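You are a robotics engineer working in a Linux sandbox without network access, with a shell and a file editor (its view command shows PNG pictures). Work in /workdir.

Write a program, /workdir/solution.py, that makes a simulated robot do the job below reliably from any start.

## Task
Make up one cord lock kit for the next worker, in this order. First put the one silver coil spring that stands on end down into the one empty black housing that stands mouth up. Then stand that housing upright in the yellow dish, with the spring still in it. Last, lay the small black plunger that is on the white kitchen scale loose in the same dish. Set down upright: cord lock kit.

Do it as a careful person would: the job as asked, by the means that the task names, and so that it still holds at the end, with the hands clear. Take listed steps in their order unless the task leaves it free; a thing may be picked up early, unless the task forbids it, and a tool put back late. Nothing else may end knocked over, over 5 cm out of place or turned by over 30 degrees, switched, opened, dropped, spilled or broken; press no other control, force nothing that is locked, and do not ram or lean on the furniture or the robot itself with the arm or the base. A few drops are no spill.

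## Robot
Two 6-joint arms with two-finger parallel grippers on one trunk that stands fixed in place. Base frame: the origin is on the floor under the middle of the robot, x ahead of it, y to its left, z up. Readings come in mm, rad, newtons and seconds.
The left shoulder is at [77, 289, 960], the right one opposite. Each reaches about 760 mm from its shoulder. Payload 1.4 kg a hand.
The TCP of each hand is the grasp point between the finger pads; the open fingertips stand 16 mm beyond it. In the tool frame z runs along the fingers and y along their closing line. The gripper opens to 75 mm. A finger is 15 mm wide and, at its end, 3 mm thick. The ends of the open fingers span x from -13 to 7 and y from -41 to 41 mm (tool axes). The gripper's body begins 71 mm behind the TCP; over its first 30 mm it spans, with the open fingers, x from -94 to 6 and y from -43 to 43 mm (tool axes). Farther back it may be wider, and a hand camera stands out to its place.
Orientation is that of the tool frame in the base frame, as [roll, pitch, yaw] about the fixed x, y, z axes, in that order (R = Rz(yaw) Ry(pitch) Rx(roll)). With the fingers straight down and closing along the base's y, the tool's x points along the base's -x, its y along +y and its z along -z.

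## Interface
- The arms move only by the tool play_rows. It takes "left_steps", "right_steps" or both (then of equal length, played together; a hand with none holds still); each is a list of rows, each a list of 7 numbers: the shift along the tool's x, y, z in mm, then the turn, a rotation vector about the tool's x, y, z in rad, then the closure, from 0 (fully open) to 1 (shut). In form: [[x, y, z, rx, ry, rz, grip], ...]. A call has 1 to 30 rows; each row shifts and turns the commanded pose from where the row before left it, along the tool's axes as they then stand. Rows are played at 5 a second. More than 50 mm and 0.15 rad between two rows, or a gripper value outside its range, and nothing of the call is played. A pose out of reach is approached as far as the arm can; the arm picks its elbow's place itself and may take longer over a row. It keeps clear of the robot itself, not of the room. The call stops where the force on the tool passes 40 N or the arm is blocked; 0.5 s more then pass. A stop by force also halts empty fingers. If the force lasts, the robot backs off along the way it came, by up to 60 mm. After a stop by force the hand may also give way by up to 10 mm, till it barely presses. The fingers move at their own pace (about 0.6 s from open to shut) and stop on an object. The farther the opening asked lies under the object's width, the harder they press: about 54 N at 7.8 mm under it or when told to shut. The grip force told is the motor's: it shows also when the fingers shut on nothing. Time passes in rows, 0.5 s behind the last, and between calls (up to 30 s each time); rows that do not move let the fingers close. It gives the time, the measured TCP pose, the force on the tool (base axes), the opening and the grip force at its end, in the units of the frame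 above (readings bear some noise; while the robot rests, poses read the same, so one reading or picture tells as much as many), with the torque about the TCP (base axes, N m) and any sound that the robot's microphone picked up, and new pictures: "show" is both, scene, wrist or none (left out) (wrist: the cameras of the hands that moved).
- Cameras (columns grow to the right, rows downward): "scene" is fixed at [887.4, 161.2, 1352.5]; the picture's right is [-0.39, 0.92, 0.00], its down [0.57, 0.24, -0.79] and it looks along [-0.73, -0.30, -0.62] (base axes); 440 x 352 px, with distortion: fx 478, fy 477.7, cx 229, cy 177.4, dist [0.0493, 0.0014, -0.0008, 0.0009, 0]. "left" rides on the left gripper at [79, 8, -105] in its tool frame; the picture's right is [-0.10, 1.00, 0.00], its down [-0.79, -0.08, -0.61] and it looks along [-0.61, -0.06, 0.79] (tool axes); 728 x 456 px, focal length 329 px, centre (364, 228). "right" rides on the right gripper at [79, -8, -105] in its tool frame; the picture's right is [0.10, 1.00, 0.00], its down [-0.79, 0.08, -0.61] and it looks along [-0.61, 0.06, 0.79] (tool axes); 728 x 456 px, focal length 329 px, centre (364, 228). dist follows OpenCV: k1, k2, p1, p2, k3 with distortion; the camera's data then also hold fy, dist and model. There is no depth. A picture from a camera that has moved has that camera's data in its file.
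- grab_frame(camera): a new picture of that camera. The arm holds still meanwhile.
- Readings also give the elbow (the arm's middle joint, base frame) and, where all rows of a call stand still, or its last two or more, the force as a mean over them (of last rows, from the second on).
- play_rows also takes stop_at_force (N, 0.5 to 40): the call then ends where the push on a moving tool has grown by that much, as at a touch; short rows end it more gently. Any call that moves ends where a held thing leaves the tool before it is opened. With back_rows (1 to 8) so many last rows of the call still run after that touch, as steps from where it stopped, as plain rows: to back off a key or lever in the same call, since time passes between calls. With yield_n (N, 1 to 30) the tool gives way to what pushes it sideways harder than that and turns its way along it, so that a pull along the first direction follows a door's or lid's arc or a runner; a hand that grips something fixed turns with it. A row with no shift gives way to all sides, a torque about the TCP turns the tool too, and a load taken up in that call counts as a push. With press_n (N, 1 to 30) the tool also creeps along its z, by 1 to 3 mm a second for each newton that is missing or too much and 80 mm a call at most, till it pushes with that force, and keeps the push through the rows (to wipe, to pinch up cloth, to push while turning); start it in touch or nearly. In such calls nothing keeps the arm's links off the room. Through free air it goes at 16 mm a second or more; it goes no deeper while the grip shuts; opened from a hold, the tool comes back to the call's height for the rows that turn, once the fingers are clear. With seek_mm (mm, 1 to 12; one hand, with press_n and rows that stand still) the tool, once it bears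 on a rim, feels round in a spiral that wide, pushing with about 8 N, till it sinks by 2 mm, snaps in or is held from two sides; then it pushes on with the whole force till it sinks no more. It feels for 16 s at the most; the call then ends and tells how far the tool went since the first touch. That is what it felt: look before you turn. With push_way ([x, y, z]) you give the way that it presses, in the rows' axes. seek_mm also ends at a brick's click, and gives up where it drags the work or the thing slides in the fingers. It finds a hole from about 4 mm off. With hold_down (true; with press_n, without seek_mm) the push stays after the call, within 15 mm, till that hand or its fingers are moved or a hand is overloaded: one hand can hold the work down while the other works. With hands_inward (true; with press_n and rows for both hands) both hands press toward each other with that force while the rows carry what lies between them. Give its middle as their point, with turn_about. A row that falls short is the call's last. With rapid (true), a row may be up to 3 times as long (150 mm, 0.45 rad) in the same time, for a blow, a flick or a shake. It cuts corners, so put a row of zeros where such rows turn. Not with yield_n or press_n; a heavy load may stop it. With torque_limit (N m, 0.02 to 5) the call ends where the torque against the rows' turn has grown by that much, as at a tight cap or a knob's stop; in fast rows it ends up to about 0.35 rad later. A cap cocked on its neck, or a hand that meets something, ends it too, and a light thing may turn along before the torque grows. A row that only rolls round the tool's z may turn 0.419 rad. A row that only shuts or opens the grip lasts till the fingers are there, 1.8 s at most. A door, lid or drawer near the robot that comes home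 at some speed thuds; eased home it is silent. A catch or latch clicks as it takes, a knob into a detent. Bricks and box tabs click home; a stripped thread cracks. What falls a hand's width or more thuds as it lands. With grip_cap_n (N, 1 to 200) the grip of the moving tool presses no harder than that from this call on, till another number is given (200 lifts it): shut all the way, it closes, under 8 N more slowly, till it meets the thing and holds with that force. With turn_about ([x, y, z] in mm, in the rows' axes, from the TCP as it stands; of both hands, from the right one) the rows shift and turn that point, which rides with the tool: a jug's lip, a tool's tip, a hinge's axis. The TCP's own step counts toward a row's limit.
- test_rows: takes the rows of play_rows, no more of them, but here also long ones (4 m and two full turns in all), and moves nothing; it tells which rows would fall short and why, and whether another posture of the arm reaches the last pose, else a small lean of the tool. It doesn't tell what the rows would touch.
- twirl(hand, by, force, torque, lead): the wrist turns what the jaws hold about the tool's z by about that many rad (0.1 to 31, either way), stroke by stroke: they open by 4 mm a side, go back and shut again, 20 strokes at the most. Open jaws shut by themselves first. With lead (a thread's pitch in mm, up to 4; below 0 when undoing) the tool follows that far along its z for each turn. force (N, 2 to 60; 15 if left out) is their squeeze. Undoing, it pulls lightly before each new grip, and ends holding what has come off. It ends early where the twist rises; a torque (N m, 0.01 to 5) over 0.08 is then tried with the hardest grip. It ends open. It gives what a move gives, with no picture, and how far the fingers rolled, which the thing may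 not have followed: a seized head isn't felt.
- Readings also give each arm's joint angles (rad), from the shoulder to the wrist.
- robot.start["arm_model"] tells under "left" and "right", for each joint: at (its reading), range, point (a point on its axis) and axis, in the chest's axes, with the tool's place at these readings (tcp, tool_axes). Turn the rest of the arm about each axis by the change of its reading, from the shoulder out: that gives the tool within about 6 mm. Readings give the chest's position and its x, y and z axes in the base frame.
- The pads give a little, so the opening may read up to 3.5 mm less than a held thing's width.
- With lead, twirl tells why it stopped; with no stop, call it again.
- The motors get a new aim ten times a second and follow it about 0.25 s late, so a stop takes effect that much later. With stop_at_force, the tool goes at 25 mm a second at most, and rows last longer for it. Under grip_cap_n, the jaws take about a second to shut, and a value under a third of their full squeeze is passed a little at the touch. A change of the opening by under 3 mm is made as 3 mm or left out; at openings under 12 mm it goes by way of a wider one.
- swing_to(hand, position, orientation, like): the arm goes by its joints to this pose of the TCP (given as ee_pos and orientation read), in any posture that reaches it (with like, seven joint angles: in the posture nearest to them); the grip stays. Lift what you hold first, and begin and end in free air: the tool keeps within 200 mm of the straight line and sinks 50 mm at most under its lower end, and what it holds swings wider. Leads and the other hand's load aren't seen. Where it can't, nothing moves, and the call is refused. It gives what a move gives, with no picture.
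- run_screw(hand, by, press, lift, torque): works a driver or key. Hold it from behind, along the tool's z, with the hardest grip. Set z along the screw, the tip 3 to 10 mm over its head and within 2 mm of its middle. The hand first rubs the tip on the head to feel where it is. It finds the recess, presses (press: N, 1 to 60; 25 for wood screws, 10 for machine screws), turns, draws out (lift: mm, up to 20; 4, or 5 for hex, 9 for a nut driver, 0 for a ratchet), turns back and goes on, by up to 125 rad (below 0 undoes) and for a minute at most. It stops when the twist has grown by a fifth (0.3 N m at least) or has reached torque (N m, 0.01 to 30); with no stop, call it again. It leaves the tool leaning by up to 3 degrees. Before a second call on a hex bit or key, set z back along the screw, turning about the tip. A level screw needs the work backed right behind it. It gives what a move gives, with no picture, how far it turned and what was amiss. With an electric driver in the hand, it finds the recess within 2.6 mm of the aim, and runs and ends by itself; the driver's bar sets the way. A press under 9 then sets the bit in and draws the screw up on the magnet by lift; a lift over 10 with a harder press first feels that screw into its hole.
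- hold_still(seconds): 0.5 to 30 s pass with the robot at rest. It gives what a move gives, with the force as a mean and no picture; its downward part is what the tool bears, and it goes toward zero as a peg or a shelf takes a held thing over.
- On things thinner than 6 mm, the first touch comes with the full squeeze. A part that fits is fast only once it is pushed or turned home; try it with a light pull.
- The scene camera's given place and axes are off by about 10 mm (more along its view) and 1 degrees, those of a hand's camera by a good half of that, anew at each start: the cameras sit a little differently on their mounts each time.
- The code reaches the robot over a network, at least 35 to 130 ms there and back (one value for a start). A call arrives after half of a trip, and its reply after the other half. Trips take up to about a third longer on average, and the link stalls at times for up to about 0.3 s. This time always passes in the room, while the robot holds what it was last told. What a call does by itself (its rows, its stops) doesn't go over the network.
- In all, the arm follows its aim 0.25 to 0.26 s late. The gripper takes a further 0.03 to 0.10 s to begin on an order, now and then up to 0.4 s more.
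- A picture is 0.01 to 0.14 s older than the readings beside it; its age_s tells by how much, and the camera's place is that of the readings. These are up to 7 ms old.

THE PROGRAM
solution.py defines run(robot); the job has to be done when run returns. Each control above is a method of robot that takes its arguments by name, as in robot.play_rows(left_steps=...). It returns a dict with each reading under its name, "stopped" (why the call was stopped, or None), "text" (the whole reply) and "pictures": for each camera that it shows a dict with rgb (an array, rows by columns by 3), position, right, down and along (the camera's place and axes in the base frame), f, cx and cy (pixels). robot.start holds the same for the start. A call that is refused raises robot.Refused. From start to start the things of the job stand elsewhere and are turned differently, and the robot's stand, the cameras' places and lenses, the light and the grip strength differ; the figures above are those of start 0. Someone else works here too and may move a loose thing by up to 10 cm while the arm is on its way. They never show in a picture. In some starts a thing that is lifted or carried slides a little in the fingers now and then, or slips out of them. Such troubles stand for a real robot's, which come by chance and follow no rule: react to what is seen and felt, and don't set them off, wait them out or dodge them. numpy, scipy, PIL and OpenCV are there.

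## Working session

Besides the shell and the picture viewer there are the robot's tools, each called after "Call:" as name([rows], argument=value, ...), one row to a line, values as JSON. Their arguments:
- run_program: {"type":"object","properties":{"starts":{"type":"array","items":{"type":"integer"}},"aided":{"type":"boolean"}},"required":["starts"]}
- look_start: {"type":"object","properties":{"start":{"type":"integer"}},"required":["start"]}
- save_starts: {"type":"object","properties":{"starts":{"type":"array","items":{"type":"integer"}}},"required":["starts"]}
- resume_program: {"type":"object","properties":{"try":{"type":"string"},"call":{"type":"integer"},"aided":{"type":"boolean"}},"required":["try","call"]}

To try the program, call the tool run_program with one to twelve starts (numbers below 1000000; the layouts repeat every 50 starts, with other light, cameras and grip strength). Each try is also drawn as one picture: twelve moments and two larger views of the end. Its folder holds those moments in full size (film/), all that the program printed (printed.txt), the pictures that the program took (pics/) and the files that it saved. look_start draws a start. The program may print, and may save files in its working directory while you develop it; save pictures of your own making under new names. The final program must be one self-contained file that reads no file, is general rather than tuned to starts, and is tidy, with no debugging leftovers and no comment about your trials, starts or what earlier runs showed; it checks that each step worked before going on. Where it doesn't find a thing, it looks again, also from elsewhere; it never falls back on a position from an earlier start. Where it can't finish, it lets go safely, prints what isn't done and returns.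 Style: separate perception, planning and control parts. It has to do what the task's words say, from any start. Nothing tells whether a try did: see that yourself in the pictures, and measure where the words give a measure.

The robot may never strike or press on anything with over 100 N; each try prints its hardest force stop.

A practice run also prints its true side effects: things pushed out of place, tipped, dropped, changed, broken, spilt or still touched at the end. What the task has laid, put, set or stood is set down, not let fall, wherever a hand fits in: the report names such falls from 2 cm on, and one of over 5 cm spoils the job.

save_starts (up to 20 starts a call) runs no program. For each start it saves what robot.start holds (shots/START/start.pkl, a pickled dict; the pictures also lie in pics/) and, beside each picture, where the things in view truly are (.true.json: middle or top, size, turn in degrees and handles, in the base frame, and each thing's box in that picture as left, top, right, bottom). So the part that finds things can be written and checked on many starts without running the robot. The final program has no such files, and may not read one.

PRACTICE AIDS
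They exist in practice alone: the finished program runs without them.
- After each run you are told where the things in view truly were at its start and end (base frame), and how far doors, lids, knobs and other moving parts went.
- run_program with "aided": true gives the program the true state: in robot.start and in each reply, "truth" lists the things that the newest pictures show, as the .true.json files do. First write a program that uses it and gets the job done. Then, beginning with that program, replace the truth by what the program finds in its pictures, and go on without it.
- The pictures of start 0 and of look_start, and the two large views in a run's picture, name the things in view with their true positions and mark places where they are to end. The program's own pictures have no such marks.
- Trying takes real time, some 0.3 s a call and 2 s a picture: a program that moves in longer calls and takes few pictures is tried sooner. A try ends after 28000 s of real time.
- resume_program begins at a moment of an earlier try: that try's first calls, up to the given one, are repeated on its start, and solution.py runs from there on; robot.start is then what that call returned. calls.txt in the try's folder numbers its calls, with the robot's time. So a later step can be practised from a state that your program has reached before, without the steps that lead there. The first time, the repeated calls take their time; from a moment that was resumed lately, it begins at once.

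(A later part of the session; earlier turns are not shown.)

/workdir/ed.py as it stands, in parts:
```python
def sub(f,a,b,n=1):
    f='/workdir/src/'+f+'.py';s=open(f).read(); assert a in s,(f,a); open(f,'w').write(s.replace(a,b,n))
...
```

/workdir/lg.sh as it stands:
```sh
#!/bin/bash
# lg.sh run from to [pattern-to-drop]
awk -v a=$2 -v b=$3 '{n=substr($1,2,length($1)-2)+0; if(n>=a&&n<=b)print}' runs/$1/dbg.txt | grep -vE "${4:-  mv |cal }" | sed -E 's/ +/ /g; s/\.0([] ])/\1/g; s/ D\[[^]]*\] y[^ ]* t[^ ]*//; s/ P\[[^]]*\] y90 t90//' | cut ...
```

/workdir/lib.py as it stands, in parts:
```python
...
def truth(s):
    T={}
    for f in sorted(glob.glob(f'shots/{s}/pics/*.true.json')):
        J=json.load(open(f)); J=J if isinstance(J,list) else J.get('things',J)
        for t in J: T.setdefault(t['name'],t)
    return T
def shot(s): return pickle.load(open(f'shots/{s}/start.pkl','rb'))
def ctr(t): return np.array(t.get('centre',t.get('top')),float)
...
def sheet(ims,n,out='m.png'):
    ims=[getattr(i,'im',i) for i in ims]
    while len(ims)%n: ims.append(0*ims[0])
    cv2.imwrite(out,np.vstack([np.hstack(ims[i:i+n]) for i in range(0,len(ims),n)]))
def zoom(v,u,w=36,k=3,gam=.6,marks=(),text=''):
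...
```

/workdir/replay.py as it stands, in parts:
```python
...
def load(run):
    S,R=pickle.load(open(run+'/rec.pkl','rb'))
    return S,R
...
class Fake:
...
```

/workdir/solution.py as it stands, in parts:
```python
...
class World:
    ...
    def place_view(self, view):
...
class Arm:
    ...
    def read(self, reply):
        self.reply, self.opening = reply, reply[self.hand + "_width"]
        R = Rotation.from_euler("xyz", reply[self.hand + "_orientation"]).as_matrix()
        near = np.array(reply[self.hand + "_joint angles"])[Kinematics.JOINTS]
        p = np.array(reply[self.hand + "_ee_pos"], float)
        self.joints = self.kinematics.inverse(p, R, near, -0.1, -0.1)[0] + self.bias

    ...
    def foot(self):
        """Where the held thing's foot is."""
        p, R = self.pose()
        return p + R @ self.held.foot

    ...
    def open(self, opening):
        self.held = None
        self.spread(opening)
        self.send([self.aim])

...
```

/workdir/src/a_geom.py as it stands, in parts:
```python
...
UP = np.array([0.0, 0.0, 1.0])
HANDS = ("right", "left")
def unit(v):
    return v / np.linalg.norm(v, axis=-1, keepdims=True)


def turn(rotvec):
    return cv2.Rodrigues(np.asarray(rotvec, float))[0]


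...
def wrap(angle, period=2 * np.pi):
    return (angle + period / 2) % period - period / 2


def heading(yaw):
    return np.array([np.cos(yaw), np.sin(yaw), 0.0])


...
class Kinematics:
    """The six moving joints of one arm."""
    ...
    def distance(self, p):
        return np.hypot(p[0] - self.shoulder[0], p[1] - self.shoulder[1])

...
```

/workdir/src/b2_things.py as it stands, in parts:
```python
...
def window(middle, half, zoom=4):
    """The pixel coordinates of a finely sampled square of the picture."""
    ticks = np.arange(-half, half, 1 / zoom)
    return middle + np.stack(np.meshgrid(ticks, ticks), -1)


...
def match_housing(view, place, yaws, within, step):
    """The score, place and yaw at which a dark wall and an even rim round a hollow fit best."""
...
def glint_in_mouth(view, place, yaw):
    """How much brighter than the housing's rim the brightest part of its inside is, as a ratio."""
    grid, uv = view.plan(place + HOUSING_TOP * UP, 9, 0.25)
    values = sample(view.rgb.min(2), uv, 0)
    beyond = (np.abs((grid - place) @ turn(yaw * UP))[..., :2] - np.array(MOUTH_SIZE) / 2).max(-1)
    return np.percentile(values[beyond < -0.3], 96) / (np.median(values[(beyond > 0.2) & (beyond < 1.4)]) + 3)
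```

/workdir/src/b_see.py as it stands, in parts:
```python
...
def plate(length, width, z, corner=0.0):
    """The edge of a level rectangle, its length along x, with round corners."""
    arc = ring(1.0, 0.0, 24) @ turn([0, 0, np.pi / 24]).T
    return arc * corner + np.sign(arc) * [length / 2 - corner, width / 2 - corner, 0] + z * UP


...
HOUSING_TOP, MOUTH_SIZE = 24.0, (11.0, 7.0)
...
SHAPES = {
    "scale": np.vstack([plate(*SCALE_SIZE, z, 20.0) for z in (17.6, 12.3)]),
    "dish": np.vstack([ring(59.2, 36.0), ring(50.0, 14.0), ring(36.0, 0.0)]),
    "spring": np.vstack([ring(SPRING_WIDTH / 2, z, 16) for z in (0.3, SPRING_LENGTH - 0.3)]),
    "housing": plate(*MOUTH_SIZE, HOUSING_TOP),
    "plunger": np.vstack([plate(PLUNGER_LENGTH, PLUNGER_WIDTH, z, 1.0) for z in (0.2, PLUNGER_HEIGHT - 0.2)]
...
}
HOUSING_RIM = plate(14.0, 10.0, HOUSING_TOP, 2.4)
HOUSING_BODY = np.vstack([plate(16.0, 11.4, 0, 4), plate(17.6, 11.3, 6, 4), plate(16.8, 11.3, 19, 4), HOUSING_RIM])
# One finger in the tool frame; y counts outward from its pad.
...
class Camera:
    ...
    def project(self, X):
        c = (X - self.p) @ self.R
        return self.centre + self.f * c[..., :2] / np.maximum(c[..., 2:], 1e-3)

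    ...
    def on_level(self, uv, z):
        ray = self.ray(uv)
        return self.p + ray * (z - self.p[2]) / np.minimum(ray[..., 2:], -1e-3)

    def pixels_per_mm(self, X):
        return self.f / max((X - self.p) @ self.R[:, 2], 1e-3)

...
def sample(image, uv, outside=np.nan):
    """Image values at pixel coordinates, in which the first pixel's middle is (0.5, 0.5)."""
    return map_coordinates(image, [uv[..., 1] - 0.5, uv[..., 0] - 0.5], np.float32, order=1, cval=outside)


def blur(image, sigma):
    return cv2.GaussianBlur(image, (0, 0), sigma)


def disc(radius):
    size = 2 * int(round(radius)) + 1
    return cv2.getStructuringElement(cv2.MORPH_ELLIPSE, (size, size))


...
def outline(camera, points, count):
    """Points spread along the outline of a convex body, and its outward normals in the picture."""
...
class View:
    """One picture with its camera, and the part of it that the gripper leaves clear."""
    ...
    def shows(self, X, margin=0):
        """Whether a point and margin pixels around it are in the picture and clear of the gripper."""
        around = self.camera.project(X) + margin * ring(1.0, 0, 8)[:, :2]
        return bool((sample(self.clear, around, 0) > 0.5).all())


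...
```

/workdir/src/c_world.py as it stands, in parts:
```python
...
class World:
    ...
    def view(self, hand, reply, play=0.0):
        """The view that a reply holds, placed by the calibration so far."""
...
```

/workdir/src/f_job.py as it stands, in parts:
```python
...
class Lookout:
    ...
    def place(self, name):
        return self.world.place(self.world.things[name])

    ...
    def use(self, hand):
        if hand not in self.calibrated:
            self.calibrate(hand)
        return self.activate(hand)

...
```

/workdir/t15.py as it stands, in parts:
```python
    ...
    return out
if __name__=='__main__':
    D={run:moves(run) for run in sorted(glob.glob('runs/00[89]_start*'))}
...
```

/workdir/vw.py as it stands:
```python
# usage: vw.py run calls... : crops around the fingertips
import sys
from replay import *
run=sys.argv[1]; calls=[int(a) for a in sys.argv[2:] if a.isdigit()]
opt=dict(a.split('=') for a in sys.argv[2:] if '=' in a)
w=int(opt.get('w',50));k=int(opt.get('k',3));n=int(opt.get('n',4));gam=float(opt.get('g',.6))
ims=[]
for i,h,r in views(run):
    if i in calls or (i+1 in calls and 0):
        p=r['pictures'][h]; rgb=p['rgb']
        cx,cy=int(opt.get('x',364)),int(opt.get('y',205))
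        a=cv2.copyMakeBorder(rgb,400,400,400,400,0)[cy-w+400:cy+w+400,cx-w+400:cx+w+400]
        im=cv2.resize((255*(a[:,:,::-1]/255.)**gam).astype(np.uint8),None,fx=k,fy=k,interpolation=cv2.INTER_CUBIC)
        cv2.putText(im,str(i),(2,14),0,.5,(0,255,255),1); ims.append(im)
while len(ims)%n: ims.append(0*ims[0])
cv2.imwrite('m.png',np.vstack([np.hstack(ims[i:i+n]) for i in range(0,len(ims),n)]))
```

View /workdir/m.png

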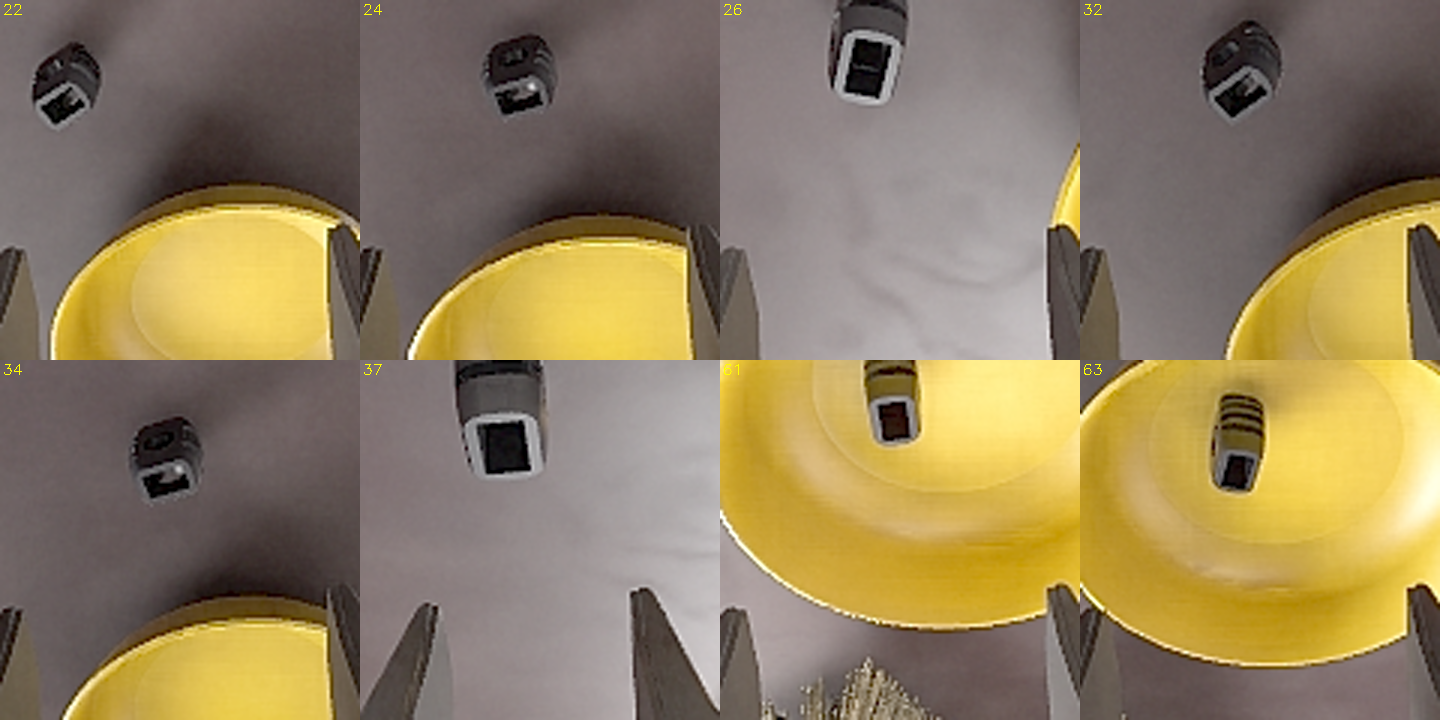

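```bash
cd /workdir && ./lg.sh 015_start15 20 70 | head -30; echo; ./lg.sh 015_start16 15 70 | head -30; python - <<'E'
from lib import *
K={h:None for h in HANDS}
for s in range(35):
    T=truth(s); S=shot(s)
    K={h:Kinematics(S,h) for h in HANDS}
    def g(n): 
        return ctr(T[n]) if n in T else np.full(3,np.nan)
    H,Sp,D,P=g('cord lock housing with spring'),g('coil spring'),g('yellow dish'),g('cord lock plunger')
    f=lambda p:'%4.0f,%4.0f (%3.0f %3.0f)'%(p[0],p[1],K['right'].distance(p),K['left'].distance(p))
    print(s,'H',f(H),'S',f(Sp),'D',f(D),'P',f(P))
print([ (n,T[n].get('size')) for n in T])
E
```

```text
[22] see housing [-18.7 10.4 0] 30 0.93 glint 0.97
[24] see housing [0.8 0.9 0] 30 0.47 glint 0.77
[26] see housing [-0.1 -2 0] 30 1.26 glint 0.98
[28] see spring [-25.6 -22.9 0] 0 0.23
[30] see spring [-2.1 -1.7 0] 0 0.27
[32] see spring [ 1 -0.9 0] 0 0.20
[32] TURN left [ 0 -60.6]
[35] see housing NOT FOUND 0.26
[38] see housing NOT FOUND 0.06
[38] TROUBLE the housing is no longer where it was
[39] truth S[355 83 758] y-72 t0 H[415 101 762] y-150 t0 P[520 -24 771] y0 t90
[42] see housing [-0.6 -0.6 0] 29 0.98 glint 0.94
[44] see housing [1.2 1.4 0] 30 0.52 glint 0.69
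[46] see spring [ 0.3 -1 0] 0 0.25
[48] see spring [0.5 1.6 0] 0 0.18
[48] TURN left [ 0 -60.4]
[51] see housing NOT FOUND 0.28
[54] see housing NOT FOUND 0.14
[54] TROUBLE the housing is no longer where it was
[55] truth S[355 83 758] y-72 t0 H[415 101 762] y-150 t0 P[520 -24 771] y0 t90
[58] see housing [-0.7 -1.8 0] 29 0.92 glint 1.11
[60] see housing [1 1.5 0] 29 0.45 glint 0.76
[62] see spring [-0 -0.6 0] 0 0.20
[64] see spring [0.7 1.4 0] 0 0.20
[64] TURN left [ 0 -60.2]
[67] see housing NOT FOUND 0.26
[70] see housing NOT FOUND 0.07
[70] TROUBLE the housing is no longer where it was

[18] see housing [ 6.8 -9.3 0] 89 1.38 glint 0.70
[20] see housing [ 1.1 -1 0] 90 1.22 glint 0.48
[22] see housing [-1.7 1 0] 91 1.30 glint 0.73
[24] see spring [ 18.2 -10.1 0] 0 0.52
[26] see spring [1 2 0] 0 0.27
[28] see spring [-0.7 -2.4 -0] 0 0.53
[28] TURN right [ 45 -62.4]
[31] see housing [ 2 -15.5 0] 90 0.36 glint 2.91
[31] TROUBLE the housing is no longer where it was
[32] truth S[ 426 -119 758] y-59 t0 H[559 -20 762] y90 t0 P[630 509 753] y169 t90
[35] see housing [-3.1 16.2 0] 89 1.19 glint 0.64
[37] see housing [ 1.9 -1.3 0] 89 1.17 glint 0.75
[39] see housing [-2.3 1.2 0] 90 1.33 glint 0.69
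[41] see spring [ 0.5 -0.9 0] 0 0.26
[43] see spring [-0.2 2.4 0] 0 0.20
[43] TURN right [ 45 -62.1]
[46] see housing [ 2.5 -0.7 -0] 89 0.56 glint 0.56
[49] see housing NOT FOUND -0.18
[51] see housing NOT FOUND -0.09
[51] TROUBLE the housing is no longer where it was
[52] truth S[ 426 -119 758] y-59 t0 H[559 -20 762] y90 t0 P[630 509 753] y169 t90
[55] see housing [-1.8 0.4 0] 90 1.21 glint 0.74
[57] see housing [ 1.2 -1.4 0] 89 1.21 glint 0.62
[59] see spring [ 0.4 -1.6 0] 0 0.32
[61] see spring [-0.2 2.9 -0] 0 0.21
[61] TURN right [ 45 -61.9]
[64] see housing [ 1.4 -0.4 -0] 90 0.46 glint 0.58
[67] see housing NOT FOUND -0.18
[69] see housing NOT FOUND -0.05
[69] TROUBLE the housing is no longer where it was
0 H  412,-138 (388 562) S  368,  -2 (429 431) D  511,-135 (480 627) P  416,  92 (530 412)
1 H  393, -80 (399 505) S  468,-225 (415 665) D  533, -80 (522 607) P  481,  70 (561 480)
2 H  456,  94 (559 446) S  371, -29 (412 453) D  660, 175 (765 613) P  416, 237 (644 362)
3 H  447,-139 (419 585) S  475,-201 (427 650) D  672,-126 (636 746) P  416,  -1 (465 466)
4 H  370, -25 (414 449) S  298, -83 (322 451) D  606,  93 (673 584) P  366, 175 (565 331)
5 H  368,  61 (475 390) S  411, -25 (446 478) D  610, 123 (694 578) P  366, 240 (621 312)
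6 H  370,-138 (350 536) S  438, -34 (462 504) D  644, -17 (649 664) P  384, 120 (531 371)
7 H  366, -59 (390 472) S  420,-108 (408 544) D  667,  24 (688 667) P  416, 170 (590 379)
8 H  456,-158 (421 605) S  344,-158 (317 539) D  681,-128 (644 754) P  416,  11 (473 458)
9 H  455,-111 (438 570) S  385, -95 (384 512) D  725, -35 (716 745) P  537, 120 (635 510)
10 H  360,  88 (490 367) S  309,-165 (283 527) D  501, -73 (496 578) P  396, 170 (578 360)
11 H  510,  30 (558 525) S  344, -36 (388 440) D  607,  25 (636 612) P  496, 170 (641 455)
12 H  412,-116 (397 545) S  417,-170 (380 590) D  549,-117 (522 643) P  366,  30 (450 408)
13 H  292,-156 (273 511) S  339,-188 (301 562) D  437,-185 (394 614) P  357,  70 (474 376)
14 H  446, -63 (453 530) S  458,-169 (419 615) D  718, -25 (713 734) P  561, 120 (654 532)
15 H  415, 101 (536 407) S  355,  83 (484 366) D  358,-168 (326 555) P  520, -24 (537 563)
16 H  559, -20 (572 593) S  426,-119 (408 556) D  702, -33 (695 723) P  545, 120 (642 517)
17 H  431, -64 (440 520) S  429, -93 (423 539) D  727,  67 (761 707) P  458, 170 (616 419)
18 H  385, -39 (417 470) S  368,-137 (348 535) D  576, -37 (579 616) P  366, 127 (525 351)
19 H  429, -17 (465 486) S  402,-263 (344 659) D  652, -78 (632 702) P  490,  70 (567 488)
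20 H  328, -21 (387 418) S  365, -75 (379 483) D  594, -24 (601 625) P  419, 120 (553 402)
21 H  324,-156 (301 527) S  349,-201 (306 578) D  630, -69 (615 679) P  366,  44 (461 399)
22 H  425, -85 (424 531) S  511,-130 (482 623) D  669, -76 (649 716) P  547,  70 (612 539)
23 H  383,  52 (478 407) S  364,-119 (354 518) D  492,   8 (531 521) P  405, 170 (583 369)
24 H  442,-169 (404 605) S  391,-117 (378 532) D  621, -52 (613 662) P  416, 104 (539 406)
25 H  404,-121 (388 544) S  348,  -3 (414 418) D  520, -62 (518 585) P  366,  76 (485 379)
26 H  367,-187 (327 576) S  264,-192 (231 533) D  536, -70 (529 603) P  366,  73 (482 381)
27 H  471, -29 (492 527) S  441,-146 (411 587) D  689,-172 (642 786) P  590,  70 (646 578)
28 H  397, 101 (524 391) S  283,-112 (292 469) D  454, -76 (453 545) P  366, 184 (573 327)
29 H  416,-114 (402 546) S  283,-247 (229 591) D  627, -71 (611 678) P  378,  70 (488 392)
30 H  384,  80 (499 392) S  360, -17 (412 437) D  559,  12 (588 576) P  495, 170 (640 454)
31 H  386,-161 (354 565) S  389,-215 (340 611) D  658,   4 (671 667) P  429,  70 (523 435)
32 H  362, -19 (413 439) S  325,-170 (295 539) D  480,-100 (465 580) P  452,  70 (539 454)
33 H  296, -68 (331 437) S  421, -12 (462 477) D  462,-132 (436 590) P  366, 127 (525 352)
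34 H  339,-192 (299 566) S  354,-120 (345 513) D  633,-111 (603 705) P  366,  30 (450 408)
[('coil spring', [6.0, 6.0, 17.0]), ('housing pocket', [11.0, 7.0]), ('cord lock housing with spring', [19.0, 12.0, 24.0]), ('yellow dish', [64.0, 64.0]), ('cord lock plunger', [11.0, 6.0, 19.0]), ('kitchen scale', [170.0, 220.0, 18.0]), ('kitchen scale tare button', None), ('hand brush', [284.0, 36.0, 78.0]), ('bottle cap', [50.0, 50.0, 22.0]), ('yellow parts dish', [120.0, 117.0, 37.0]), ('green drinking bottle', [70.0, 70.0, 198.0])]
```

```bash
cd /workdir && rm -f m.png; python vw.py runs/015_start15 22 24 26 35 38 w=56 k=3 y=175 n=5; mv m.png m1.png; python vw.py runs/015_start16 22 31 46 49 51 w=56 k=3 y=175 n=5; python -c "
import cv2,numpy as np
cv2.imwrite('m.png',np.vstack([cv2.imread('m1.png'),cv2.imread('m.png')]))"
```

```text
(no output)
```

View /workdir/m.png

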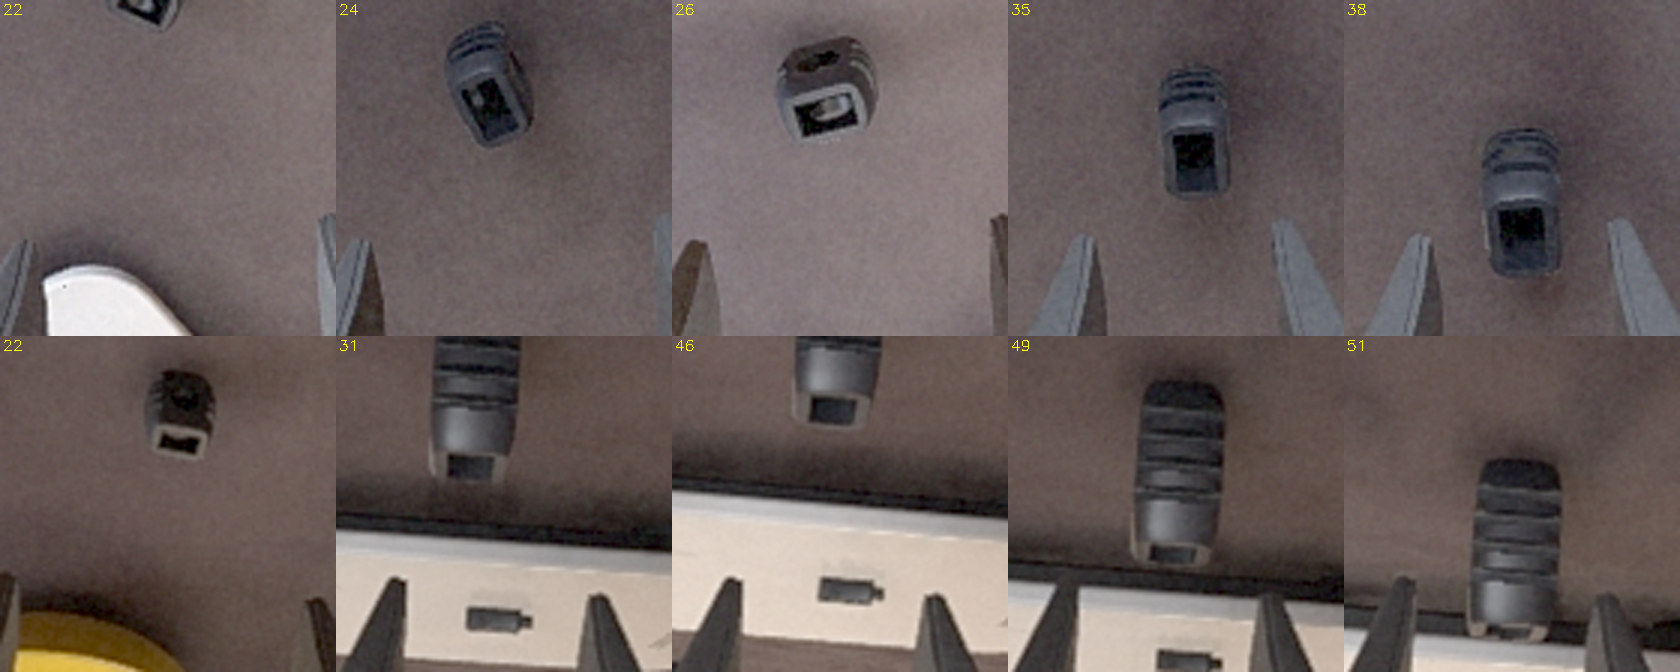

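```bash
cd /workdir && cat t18.py t29.py; ls runs | tr '\n' ' '; ls -la hv.pkl
```

```text
# dataset of housing views: (picture, camera, truth place/yaw by BA, state)
from replay import *
import pickle,sys
out=[]
for run,upto in (("012_start0",104),("012_start18",102),("012_start9",112)):
    G={};exec(compile(open('solution.py').read(),'solution.py','exec'),G)
    L=G['Lookout'];orig=L.sight;st={'pose':None,'in':False}
    J=G['Job'];oi=J.insert
    def ins(s,*a):
        oi(s,*a);t=s.world.things['housing'];st['pose']=(s.world.place(t).copy(),t.pose[2]);st['in']=True
    J.insert=ins
    def sight(s,arm,name,within=130.):
        r=orig(s,arm,name,within)
        if name=='housing':
            v=s.view;t=s.world.things['housing']
            if st['in'] or r:
                pl,yaw=st['pose'] if st['in'] else (s.world.place(t).copy(),t.pose[2])
                out.append(dict(run=run,call=len(G['_REC']),rgb=v.rgb.astype(np.uint8),clear=v.clear.astype(np.uint8),cam=(v.camera.p,v.camera.R,v.f,v.centre),place=pl,yaw=yaw,loaded=st['in']))
        return r
    L.sight=sight
    try: G['_main'](G['_Rec'](Fake('runs/'+run,upto)))
    except End: pass
pickle.dump(out,open('hv.pkl','wb'));print(len(out),sum(o['loaded'] for o in out))
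import pickle
exec(open('solution.py').read())
D=pickle.load(open('hv.pkl','rb'))[:-1];o=[]
for d in D:
    v=View.__new__(View);v.rgb=d['rgb'].astype('f');v.grey=v.rgb.mean(2);v.camera=Camera(*d['cam']);v.clear=d['clear'].astype('f')
    e=find_housing(v,d['place']+[3,-4,0]);print('L' if d['loaded'] else 'e','%.2f'%v.dbg,e and '%.1f r%d g%.1f'%(np.linalg.norm(e.place-d['place']),e.roughness,glint_in_mouth(v,e.place,e.yaw)),end='|')
003_start0 004_start0 004_start26 004_start8 005_start12 005_start15 005_start17 005_start2 005_start4 005_start9 006_start0 006_start18 007_start0 007_start18 008_start0 008_start18 009_start0 009_start18 009_start9 010_start0 010_start18 011_start14 011_start22 011_start9 012_start0 012_start18 012_start9 013_start0 013_start18 013_start9 014_start0 014_start18 014_start4 015_start11 015_start13 015_start15 015_start16 015_start17 015_start2 015_start25 015_start9 -rw-r--r-- 1 agent agent 70398183 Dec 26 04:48 hv.pkl
```

```bash
cd /workdir && cp solution.py sol_015.py && cat > mkds.py <<'E'
# dataset of all hand views of runs: picture, camera as the program had it, truth list.  usage: mkds.py src out runs...
from replay import *
import pickle,sys,os
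src=sys.argv[1]
for run in sys.argv[2:]:
    out=[]
    G={};exec(compile(open(src).read(),'solution.py','exec'),G)
    A=G['Arm'];ol=A.look;st=[]
    def look(s):
        v=ol(s);st.append((len(G['_REC']),v,s.reply.get('truth',[]),s.held and (s.held.name,s.held.foot.copy(),s.held.axes.copy()),s.world));return v
    A.look=look
    try: G['_main'](G['_Rec'](Fake('runs/'+run)))
    except End: pass
    except Exception as e: print(run,repr(e))
    for call,v,T,held,W in st:
        W.place_view(v)
        out.append(dict(run=run,call=call,png=cv2.imencode('.png',v.rgb.astype(np.uint8))[1],clear=cv2.imencode('.png',v.clear.astype(np.uint8))[1],cam=(v.camera.p,v.camera.R,v.f,v.centre),
            tcam=(v.tool_camera.p,v.tool_camera.R,v.f,v.centre),tool=v.tool,opening=v.opening,truth={t['name']:t for t in T},held=held,table=W.table))
    os.makedirs('ds',exist_ok=True);pickle.dump(out,open('ds/%s.pkl'%run,'wb'));print(run,len(out),len(G['_REC']),len(load('runs/'+run)[1]))
E
(python mkds.py sol_015.py 014_start0 014_start18 014_start4 015_start11 015_start13 015_start15 & python mkds.py sol_015.py 015_start16 015_start17 015_start2 015_start25 015_start9; wait); python -c "
import pickle;D=pickle.load(open('ds/015_start15.pkl','rb'));print(D[14]['truth'])"
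```

```text
014_start0 19 53 175
014_start18 18 49 173
014_start4 17 47 197
184 the spring was not found
015_start11 77 186 186
015_start13 58 146 146
38 the housing is no longer where it was
54 the housing is no longer where it was
70 the housing is no longer where it was
86 the housing is no longer where it was
102 the housing is no longer where it was
Not done
015_start15 44 105 105
31 the housing is no longer where it was
51 the housing is no longer where it was
69 the housing is no longer where it was
87 the housing is no longer where it was
105 the housing is no longer where it was
Not done
015_start16 48 108 108
177 the dish is out of reach
186 the dish is out of reach
197 the dish is out of reach
Not done
015_start17 81 200 200
223 the spring was not found
015_start2 89 225 225
204 the spring was not found
015_start25 83 206 206
148 the dish is out of reach
157 the dish is out of reach
166 the dish is out of reach
Not done
015_start9 71 168 168
{'coil spring': {'name': 'coil spring', 'centre': [355.0, 83.0, 758.0], 'size': [6.0, 6.0, 17.0], 'yaw': -72.0, 'tilt': 0, 'foot_top_z': [750.0, 767.0]}, 'housing pocket': {'name': 'housing pocket', 'top': [415.0, 101.0, 752.0], 'size': [11.0, 7.0], 'yaw': -150.0}, 'cord lock housing with spring': {'name': 'cord lock housing with spring', 'centre': [415.0, 101.0, 762.0], 'size': [19.0, 12.0, 24.0], 'yaw': -150.0, 'tilt': 0, 'foot_top_z': [750.0, 774.0]}, 'yellow dish': {'name': 'yellow dish', 'top': [358.0, -168.0, 757.0], 'size': [64.0, 64.0], 'yaw': 96.0}, 'cord lock plunger': {'name': 'cord lock plunger', 'centre': [520.0, -24.0, 771.0], 'size': [11.0, 6.0, 19.0], 'yaw': 0.0, 'tilt': 90, 'foot_top_z': [768.0, 774.0]}, 'hand brush': {'name': 'hand brush', 'centre': [260.0, -358.0, 789.0], 'size': [284.0, 36.0, 78.0], 'yaw':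 90.0, 'tilt': 0, 'foot_top_z': [750.0, 828.0], 'handles': [[260.0, -443.0, 813.0]]}, 'kitchen scale': {'name': 'kitchen scale', 'centre': [550.0, -58.0, 759.0], 'size': [170.0, 220.0, 18.0], 'yaw': 0.0, 'tilt': 0, 'foot_top_z': [750.0, 768.0]}, 'yellow parts dish': {'name': 'yellow parts dish', 'centre': [358.0, -168.0, 769.0], 'size': [120.0, 117.0, 37.0], 'yaw': 96.0, 'tilt': 0, 'foot_top_z': [750.0, 787.0]}, 'kitchen scale tare button': {'name': 'kitchen scale tare button', 'centre': [605.0, -144.0, 769.0], 'handles': [[605.0, -144.0, 771.0]], 'moves': 'slides', 'axis': [0.0, 0.0, -1.0], 'now': -0.0, 'shut_open': [0.0, 2.0]}, 'white parts dish': {'name': 'white parts dish', 'centre': [520.0, -330.0, 769.0], 'size': [120.0, 117.0, 37.0], 'yaw': 0.0, 'tilt': 0, 'foot_top_z': [750.0, 787.0]}}
```

```bash
cd /workdir && cat > dsl.py <<'E'
from lib import *
HN='cord lock housing with spring'
def mkview(d):
    v=View.__new__(View);v.rgb=cv2.imdecode(d['png'],1).astype('f');v.grey=v.rgb.mean(2);v.camera=Camera(*d['cam']);v.clear=cv2.imdecode(d['clear'],0).astype('f')
    v.tool_camera=Camera(*d['tcam']);v.tool=d['tool'];v.opening=d['opening'];v.f,v.centre=d['cam'][2:];return v
def dsload(pat='*'): return [d for f in sorted(glob.glob(f'ds/{pat}.pkl')) for d in pickle.load(open(f,'rb'))]
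E
cat > t30.py <<'E'
# housing view set with reference poses
from dsl import *
import collections
G=collections.defaultdict(list)
for d in dsload():
    t=d['truth'].get(HN)
    if not t or t['tilt']>2 or (d['held'] and d['held'][0]=='housing') or t['foot_top_z'][0]>758: continue
    G[d['run'],tuple(t['centre']),t['yaw']].append(d)
out=[]
for (run,c,yaw),ds in G.items():
    est=[];use=[]
    for d in ds:
        v=mkview(d);pl=np.r_[c[:2],d['table']+c[2]-762]
        if not v.shows(pl+12*UP,8) or not v.shows(pl+24*UP,3) or np.linalg.norm(v.camera.p-pl)>330 or d['held']: continue
        use.append(d)
        s,p,y=match_housing(v,pl,[np.radians(yaw)],16,0.5)
        if s>0.5: est.append((p-pl)[:2])
    if len(est)<2: continue
    off=np.median(est,0)
    for d in use:
        S=d['truth'].get('coil spring')
        out.append({**d,'place':np.r_[c[:2]+off,d['table']+c[2]-762],'yaw':np.radians(yaw),'loaded':S is None or np.hypot(*np.subtract(S['centre'],c)[:2])<6})
    print(run[4:],len(use),off,end=' | ')
pickle.dump(out,open('hv.pkl','wb'));print(len(out))
E
python t30.py
```

```text
start0 11 [-11.5  -1.5] | start18 9 [11. -8.] | start4 8 [ 7.5 -7.5] | start11 10 [-9.5  0. ] | start11 4 [-7.5  1. ] | start11 10 [-9.75  1.5 ] | start13 15 [-16.    1.5] | start13 9 [-15.5   2. ] | start15 29 [-16.   2.] | start16 26 [ 15.5 -11.5] | start17 8 [-15.5   2. ] | start17 5 [-15.   3.] | start17 9 [-13.   1.] | start2 14 [-0.5 -7. ] | start2 4 [ 0.  -6.5] | start2 8 [ 0.5 -7. ] | start2 8 [ 1.5 -9. ] | start25 11 [-10.   -3.5] | start25 17 [-9. -4.] | start25 14 [-8. -5.] | start9 12 [ 5.5 -4. ] | start9 12 [ 5.  -3.5] | start9 5 [ 5.5 -4.5] | 258
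```

```bash
cd /workdir && sed -i 's/\],16,0.5)/],26,0.5)/' t30.py && python t30.py | tail -c 400 && cat > t31.py <<'E'
from dsl import *
def edge_field(view, middle, half, zoom=2):
    """double-angle edge direction"""
    uv=window(middle,half,zoom)
    logs=np.log(blur(view.rgb,0.5)+12)
    patch=np.stack([sample(logs[...,c],uv,0) for c in range(3)],-1)
    known=sample(cv2.erode(view.clear,disc(1)),uv,0)>0.5
    gx,gy=cv2.Sobel(patch,-1,1,0),cv2.Sobel(patch,-1,0,1)
    xx,yy,xy=(blur((a*b).sum(2),0.5*zoom) for a,b in((gx,gx),(gy,gy),(gx,gy)))
    tot=xx+yy
    c=CN*np.median(tot[known]) if known.any() else 1
    return (np.stack([xx-yy,2*xy],-1)/(tot+c)[...,None]*known[...,None]).astype('f')
CN=float(sys.argv[1]) if len(sys.argv)>1 else 4
def match_edges(view,place,yaws,within,zoom=2):
    cam=view.camera;mid=cam.project(place+HOUSING_TOP/2*UP);size=cam.pixels_per_mm(place+12*UP)
    r=int(20*size)+2;w=int(within*size)+1
    F=edge_field(view,mid,r+w,zoom);best=(-9,)
    for yaw in yaws:
        sc=[]
        for shape,n in((HOUSING_BODY,80),(SHAPES['housing'],40)):
            P,N=outline(cam,place+shape@turn(yaw*UP).T,n)
            k=np.round((cam.project(P)-mid+r)*zoom).astype(int)
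            T=np.zeros((2*r*zoom,2*r*zoom,2),'f')
            np.add.at(T,(k[:,1],k[:,0]),np.c_[N[:,0]**2-N[:,1]**2,2*N[:,0]*N[:,1]]/n)
            sc.append(cv2.matchTemplate(F,T,cv2.TM_CCORR))
        S=np.sqrt(np.maximum(sc[0],0)*np.maximum(sc[1],0))
        k=np.unravel_index(S.argmax(),S.shape)
        if S[k]>best[0]:
            top=cam.on_level(cam.project(place+HOUSING_TOP*UP)+np.array(k[::-1])/zoom-w,place[2]+HOUSING_TOP)
            best=(S[k],top-HOUSING_TOP*UP,yaw,sc[0][k],sc[1][k])
    return best
if __name__=='__main__':
    D=pickle.load(open('hv.pkl','rb'));rs=np.random.RandomState(0);R=[]
    for d in D:
        v=mkview(d);p0=d['place']+np.r_[rs.uniform(-6,6,2),0]
        b=match_edges(v,p0,np.arange(18)*np.pi/18,14)
        if len(b)>1: b=match_edges(v,b[1],b[2]+np.radians([-6,-3,0,3,6]),2)
        else: b=(0,p0,0,0,0)
        s,p,y=match_housing(v,p0,np.arange(18)*np.pi/18,14,.5);s,p,y=match_housing(v,p,y+np.radians([-6,-3,0,3,6]),1.5,.25)
        a=rs.uniform(0,6.3);pn=d['place']+45*heading(a)
        ng=match_edges(v,pn,np.arange(18)*np.pi/18,14)[0] if v.shows(pn+12*UP,10) else 0
        obl=np.degrees(np.arccos(unit(v.camera.p-d['place']-24*UP)[2]))
        R.append((b[0],np.linalg.norm(b[1]-d['place']),np.degrees(wrap(b[2]-d['yaw'],np.pi)),b[3],b[4],s,np.linalg.norm(p-d['place']),ng,obl,d['loaded']))
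    R=np.array(R);pickle.dump(R,open('r31.pkl','wb'))
    print('edge pct',np.percentile(R[:,0],[0,2,5,10,25,50,90]),'neg',np.percentile(R[:,7],[50,90,98,100]))
    for d,r in zip(D,R):
        if r[0]<.35 or r[1]>4 or abs(r[2])>7 or r[5]<.3: print(d['run'][4:],d['call'],r)
E
time python t31.py | head -70
```

```text
 ] | start13 9 [-15.5   2. ] | start15 29 [-16.5   2. ] | start16 26 [ 15.5 -11.5] | start17 8 [-15.5   2. ] | start17 5 [-15.   3.] | start17 9 [-13.   1.] | start2 14 [-0.5 -7. ] | start2 4 [ 0.  -6.5] | start2 8 [ 0.5 -7. ] | start2 8 [ 1.5 -9. ] | start25 11 [-10.   -3.5] | start25 17 [-9. -4.] | start25 14 [-8. -5.] | start9 12 [ 5.5 -4. ] | start9 12 [ 5.  -3.5] | start9 5 [ 5.5 -4.5] | 258
edge pct [0.15 0.52 0.57 0.6  0.66 0.7  0.78] neg [0.08 0.24 0.33 0.56]
start4 39 [ 0.66  0.31 -2.    0.58  0.75  0.16  0.45  0.07 36.69  0.  ]
start4 41 [ 0.62  0.34  1.    0.55  0.7   0.13  2.03  0.1  39.4   0.  ]
start11 180 [ 0.52  0.53 -8.    0.36  0.76  1.32  0.7   0.33 70.31  0.  ]
start11 184 [ 0.72  5.7   3.    0.72  0.73  1.03  5.88  0.24 58.15  0.  ]
start11 185 [ 0.72  5.6   2.    0.72  0.71  1.05  5.8   0.25 58.17  0.  ]
start13 69 [ 0.25  2.93 89.    0.23  0.27  0.24  4.57  0.   34.46  1.  ]
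start15 13 [ 0.57  4.36  0.    0.39  0.82  1.05  3.91  0.   26.78  0.  ]
start15 16 [ 0.15  6.02 10.    0.12  0.21 -0.   24.34  0.07 52.98  0.  ]
start15 35 [ 0.59  1.09  0.    0.41  0.83  0.27  1.32  0.04 28.5   0.  ]
start15 51 [ 0.56  1.87  0.    0.38  0.8   0.28  1.91  0.05 29.11  0.  ]
start15 67 [ 0.54  2.    0.    0.37  0.78  0.26  2.81  0.05 29.16  0.  ]
start15 83 [ 0.6   1.68  0.    0.45  0.79  0.23  1.69  0.   29.04  0.  ]
start15 99 [ 0.57  1.26  0.    0.39  0.83  0.28  1.6   0.05 28.87  0.  ]
start16 31 [ 0.57  1.67 -4.    0.53  0.62  0.07  1.64  0.17 71.47  0.  ]
start17 7 [ 0.5   3.37 11.    0.33  0.76 -0.   23.94  0.18 58.67  0.  ]
start17 163 [ 0.67  0.68  8.    0.72  0.61  0.75  0.38  0.08 33.16  1.  ]
start17 189 [ 0.72  0.59  8.    0.81  0.63  0.79  0.25  0.08 32.97  1.  ]
start2 44 [ 0.64  0.67  1.    0.57  0.73  0.3   0.61  0.11 38.12  0.  ]
start2 46 [ 0.66  0.9   1.    0.6   0.73  0.28  0.93  0.05 37.65  0.  ]
start25 96 [ 0.67  0.83 -4.    0.63  0.71  0.24  1.89  0.09 25.63  1.  ]
start25 106 [ 0.7   1.14 -5.    0.65  0.75  0.26  0.74  0.08 25.28  1.  ]
start25 132 [ 0.67  7.37  2.    0.66  0.67  0.78  6.08  0.21 46.08  1.  ]
real	3m38.536s
user	3m36.707s
sys	0m0.394s
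```

```bash
cd /workdir && cat > t32.py <<'E'
from t31 import *
D=pickle.load(open('hv.pkl','rb'));R=pickle.load(open('r31.pkl','rb'))
print([d['call'] for d in D if d['run']=='015_start16'])
print([(d['run'],d['call'],r[7]) for d,r in zip(D,R) if r[7]>.3])
ims=[]
for d,r in zip(D,R):
    if (d['run'][4:],d['call']) in (('start13',69),('start15',16),('start25',132),('start11',184),('start11',180),('start17',163),('start15',13),('start16',49),('start16',51)) or r[7]>.5:
        v=mkview(d);b=match_edges(v,d['place'],np.arange(18)*np.pi/18,14)
        M=[(v.camera.project(outline(v.camera,b[1]+sh@turn(b[2]*UP).T,30)[0]),(0,255,0)) for sh in(HOUSING_BODY,SHAPES['housing'])]
        ims.append(zoom(v,v.camera.project(d['place']+12*UP),45,3,marks=M,text='%s %d %.2f'%(d['run'][9:],d['call'],b[0])))
sheet(ims,5)
E
rm -f m.png; python t32.py
```

```text
[3, 5, 7, 9, 11, 13, 16, 18, 20, 22, 28, 31, 32, 35, 37, 39, 46, 55, 57, 64, 73, 75, 82, 91, 93, 100]
[('015_start11', 137, np.float64(0.31391894817352295)), ('015_start11', 180, np.float64(0.3307105302810669)), ('015_start16', 64, np.float64(0.5194705128669739)), ('015_start16', 100, np.float64(0.5636879205703735)), ('015_start2', 12, np.float64(0.3771895468235016)), ('015_start25', 154, np.float64(0.4580962061882019)), ('015_start25', 170, np.float64(0.31314411759376526)), ('015_start25', 178, np.float64(0.5235970616340637))]
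```

View /workdir/m.png

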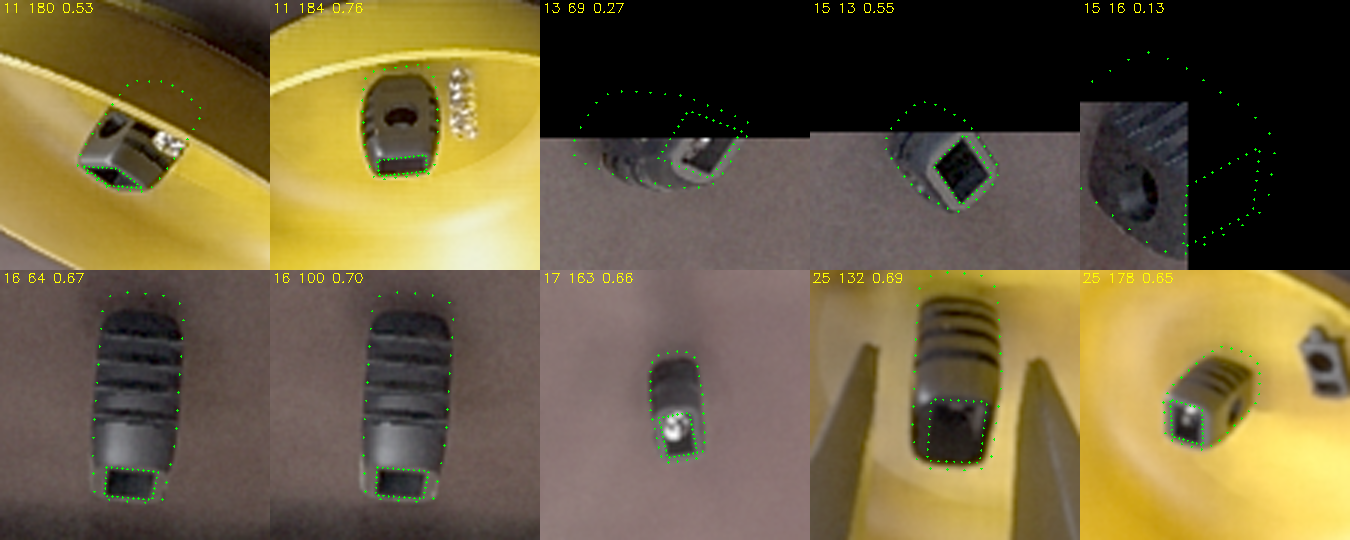

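```bash
cd /workdir && python - <<'E'
s=open('t30.py').read()
s=s.replace("""        if not v.shows(pl+12*UP,8) or not v.shows(pl+24*UP,3) or np.linalg.norm(v.camera.p-pl)>330 or d['held']: continue
        use.append(d)
""","""        if np.linalg.norm(v.camera.p-pl)>330 or d['held']: continue
        use.append(d)
        if not v.shows(pl+12*UP,8): continue
""").replace("""        S=d['truth'].get('coil spring')
""","""        S=d['truth'].get('coil spring');v=mkview(d);pl=np.r_[c[:2]+off,d['table']+c[2]-762]
        if not v.shows(pl+12*UP,8) or not v.shows(pl+24*UP,5): continue
""")
open('t30.py','w').write(s)
E
python t30.py | tail -c 30; cat > t33.py <<'E'
from t31 import *
D=pickle.load(open('hv.pkl','rb'));out=[];t=time.time()
for d in D:
    v=mkview(d);b=match_edges(v,d['place'],d['yaw']+np.radians([-4,-2,0,2,4]),6)
    if len(b)<2: continue
    mid=v.camera.project(b[1]+12*UP);r=int(22*v.camera.pixels_per_mm(b[1]+12*UP))+2
    d['fit']=b;out.append((v.camera,b,mid,r,edge_field(v,mid,r,2)))
print(time.time()-t)
pickle.dump(D,open('hv.pkl','wb'))
out=[o for o in out if o[1][0]>.5][::2]
def body(x): return np.vstack([plate(x[0],x[1],0,x[2]),plate(x[3],x[4],x[5],x[6]),plate(x[7],x[8],x[9],x[6]),plate(x[10],x[11],24,x[12])])
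def score(x):
    B=body(x);s=0
    for cam,b,mid,r,F in out:
        P,N=outline(cam,b[1]+B@turn(b[2]*UP).T,80);k=(cam.project(P)-mid+r)*2+.5
        s+=np.mean(sample(F[...,0],k,0)*(N[:,0]**2-N[:,1]**2)+sample(F[...,1],k,0)*2*N[:,0]*N[:,1])
    return s/len(out)
x=np.array([16,11.4,4,17.6,11.3,6,4,16.8,11.3,19,14,10,2.4]);best=score(x);print(best)
for st in(1.5,1,.5,.5,.25):
    for i in range(len(x)):
        for sg in(1,-1):
            while True:
                y=x.copy();y[i]+=sg*st;s=score(y)
                if s>best+1e-4: x,best=y,s
                else: break
    print(x,best)
E
python t33.py
```

```text
| start9 14 [ 5.5 -4.5] | 316
20.62369656562805
0.6409150399606199
[11.5  9.9  2.5 19.1 11.3  7.5  2.5 16.8 11.3 20.5 14.  10.   2.4] 0.701421238224543
[11.5  9.9  2.5 18.1 11.3  6.5  2.5 16.8 11.3 19.5 13.  10.   2.4] 0.7118899913504487
[11.5  9.9  2.5 18.1 11.3  6.5  3.  17.3 11.3 19.5 13.  10.   2.4] 0.7145175689832781
[11.5  9.9  2.5 18.1 11.8  6.5  3.5 17.3 11.3 19.5 13.5 10.   2.4] 0.7181437727034694
[11.25  9.9   2.5  18.1  11.8   6.25  3.5  17.55 11.3  19.25 13.5   9.75  2.4 ] 0.7196429283343266
```

```bash
cd /workdir && python - <<'E'
from ed import *
sub('b_see','''HOUSING_RIM = plate(14.0, 10.0, HOUSING_TOP, 2.4)
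HOUSING_BODY = np.vstack([plate(16.0, 11.4, 0, 4), plate(17.6, 11.3, 6, 4), plate(16.8, 11.3, 19, 4), HOUSING_RIM])''','''HOUSING_BODY = np.vstack([plate(11.5, 10.0, 0.0, 2.5), plate(18.0, 11.5, 6.3, 3.5),
                          plate(17.5, 11.4, 19.3, 3.5), plate(13.6, 9.9, HOUSING_TOP, 2.4)])
HOUSING_RIM = HOUSING_BODY[-24:]''')
E
cat ed.py; cat > t34.py <<'E'
from t31 import *
D=pickle.load(open('hv.pkl','rb'));L=[]
for d in D:
    b=d.get('fit')
    if b is None or b[0]<.45: continue
    v=mkview(d);w=unit(v.camera.p-b[1]-24*UP);obl=np.degrees(np.arccos(w[2]));az=abs(np.degrees(wrap(np.arctan2(w[1],w[0])-b[2],np.pi)))
    L.append((d['loaded'],obl,az,glint_in_mouth(v,b[1],b[2]),v,b,d))
E_=np.array([l[1:4] for l in L if not l[0]])
for lo,hi in((0,15),(15,30),(30,45),(45,60),(60,91)): 
    k=(E_[:,1]>=lo)&(E_[:,1]<hi);print('empty az',lo,k.sum(),np.percentile(E_[k,2],[50,90,100]))
L=sorted([l for l in L if l[0]],key=lambda l:l[1]);print(len(L))
L=L[::max(1,len(L)//60+1)]
sheet([cv2.resize(zoom(l[4],l[4].camera.project(l[5][1]+22*UP),int(10*l[4].camera.pixels_per_mm(l[5][1]+24*UP)),6,text=''),(130,130),interpolation=cv2.INTER_AREA) for l in L],10)
im=cv2.imread('m.png')
for i,l in enumerate(L): cv2.putText(im,'%s o%d a%d g%.1f'%(l[6]['run'][9:],l[1],l[2],l[3]),(i%10*130+2,i//10*130+12),0,.4,(255,255,0),1)
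cv2.imwrite('m.png',im)
E
rm -f m.png; python t34.py
```

```text
def sub(f,a,b,n=1):
    f='/workdir/src/'+f+'.py';s=open(f).read(); assert a in s,(f,a); open(f,'w').write(s.replace(a,b,n))
def cut(f,a,b,new):
    f='/workdir/src/'+f+'.py';s=open(f).read(); i=s.index(a); j=s.index(b,i+1) if b else len(s); open(f,'w').write(s[:i]+new+s[j:])
empty az 0 96 [0.58 0.8  1.08]
empty az 15 19 [0.64 0.83 0.85]
empty az 30 25 [0.72 0.94 1.03]
empty az 45 31 [0.74 1.47 1.9 ]
empty az 60 48 [0.78 1.12 1.96]
93
```

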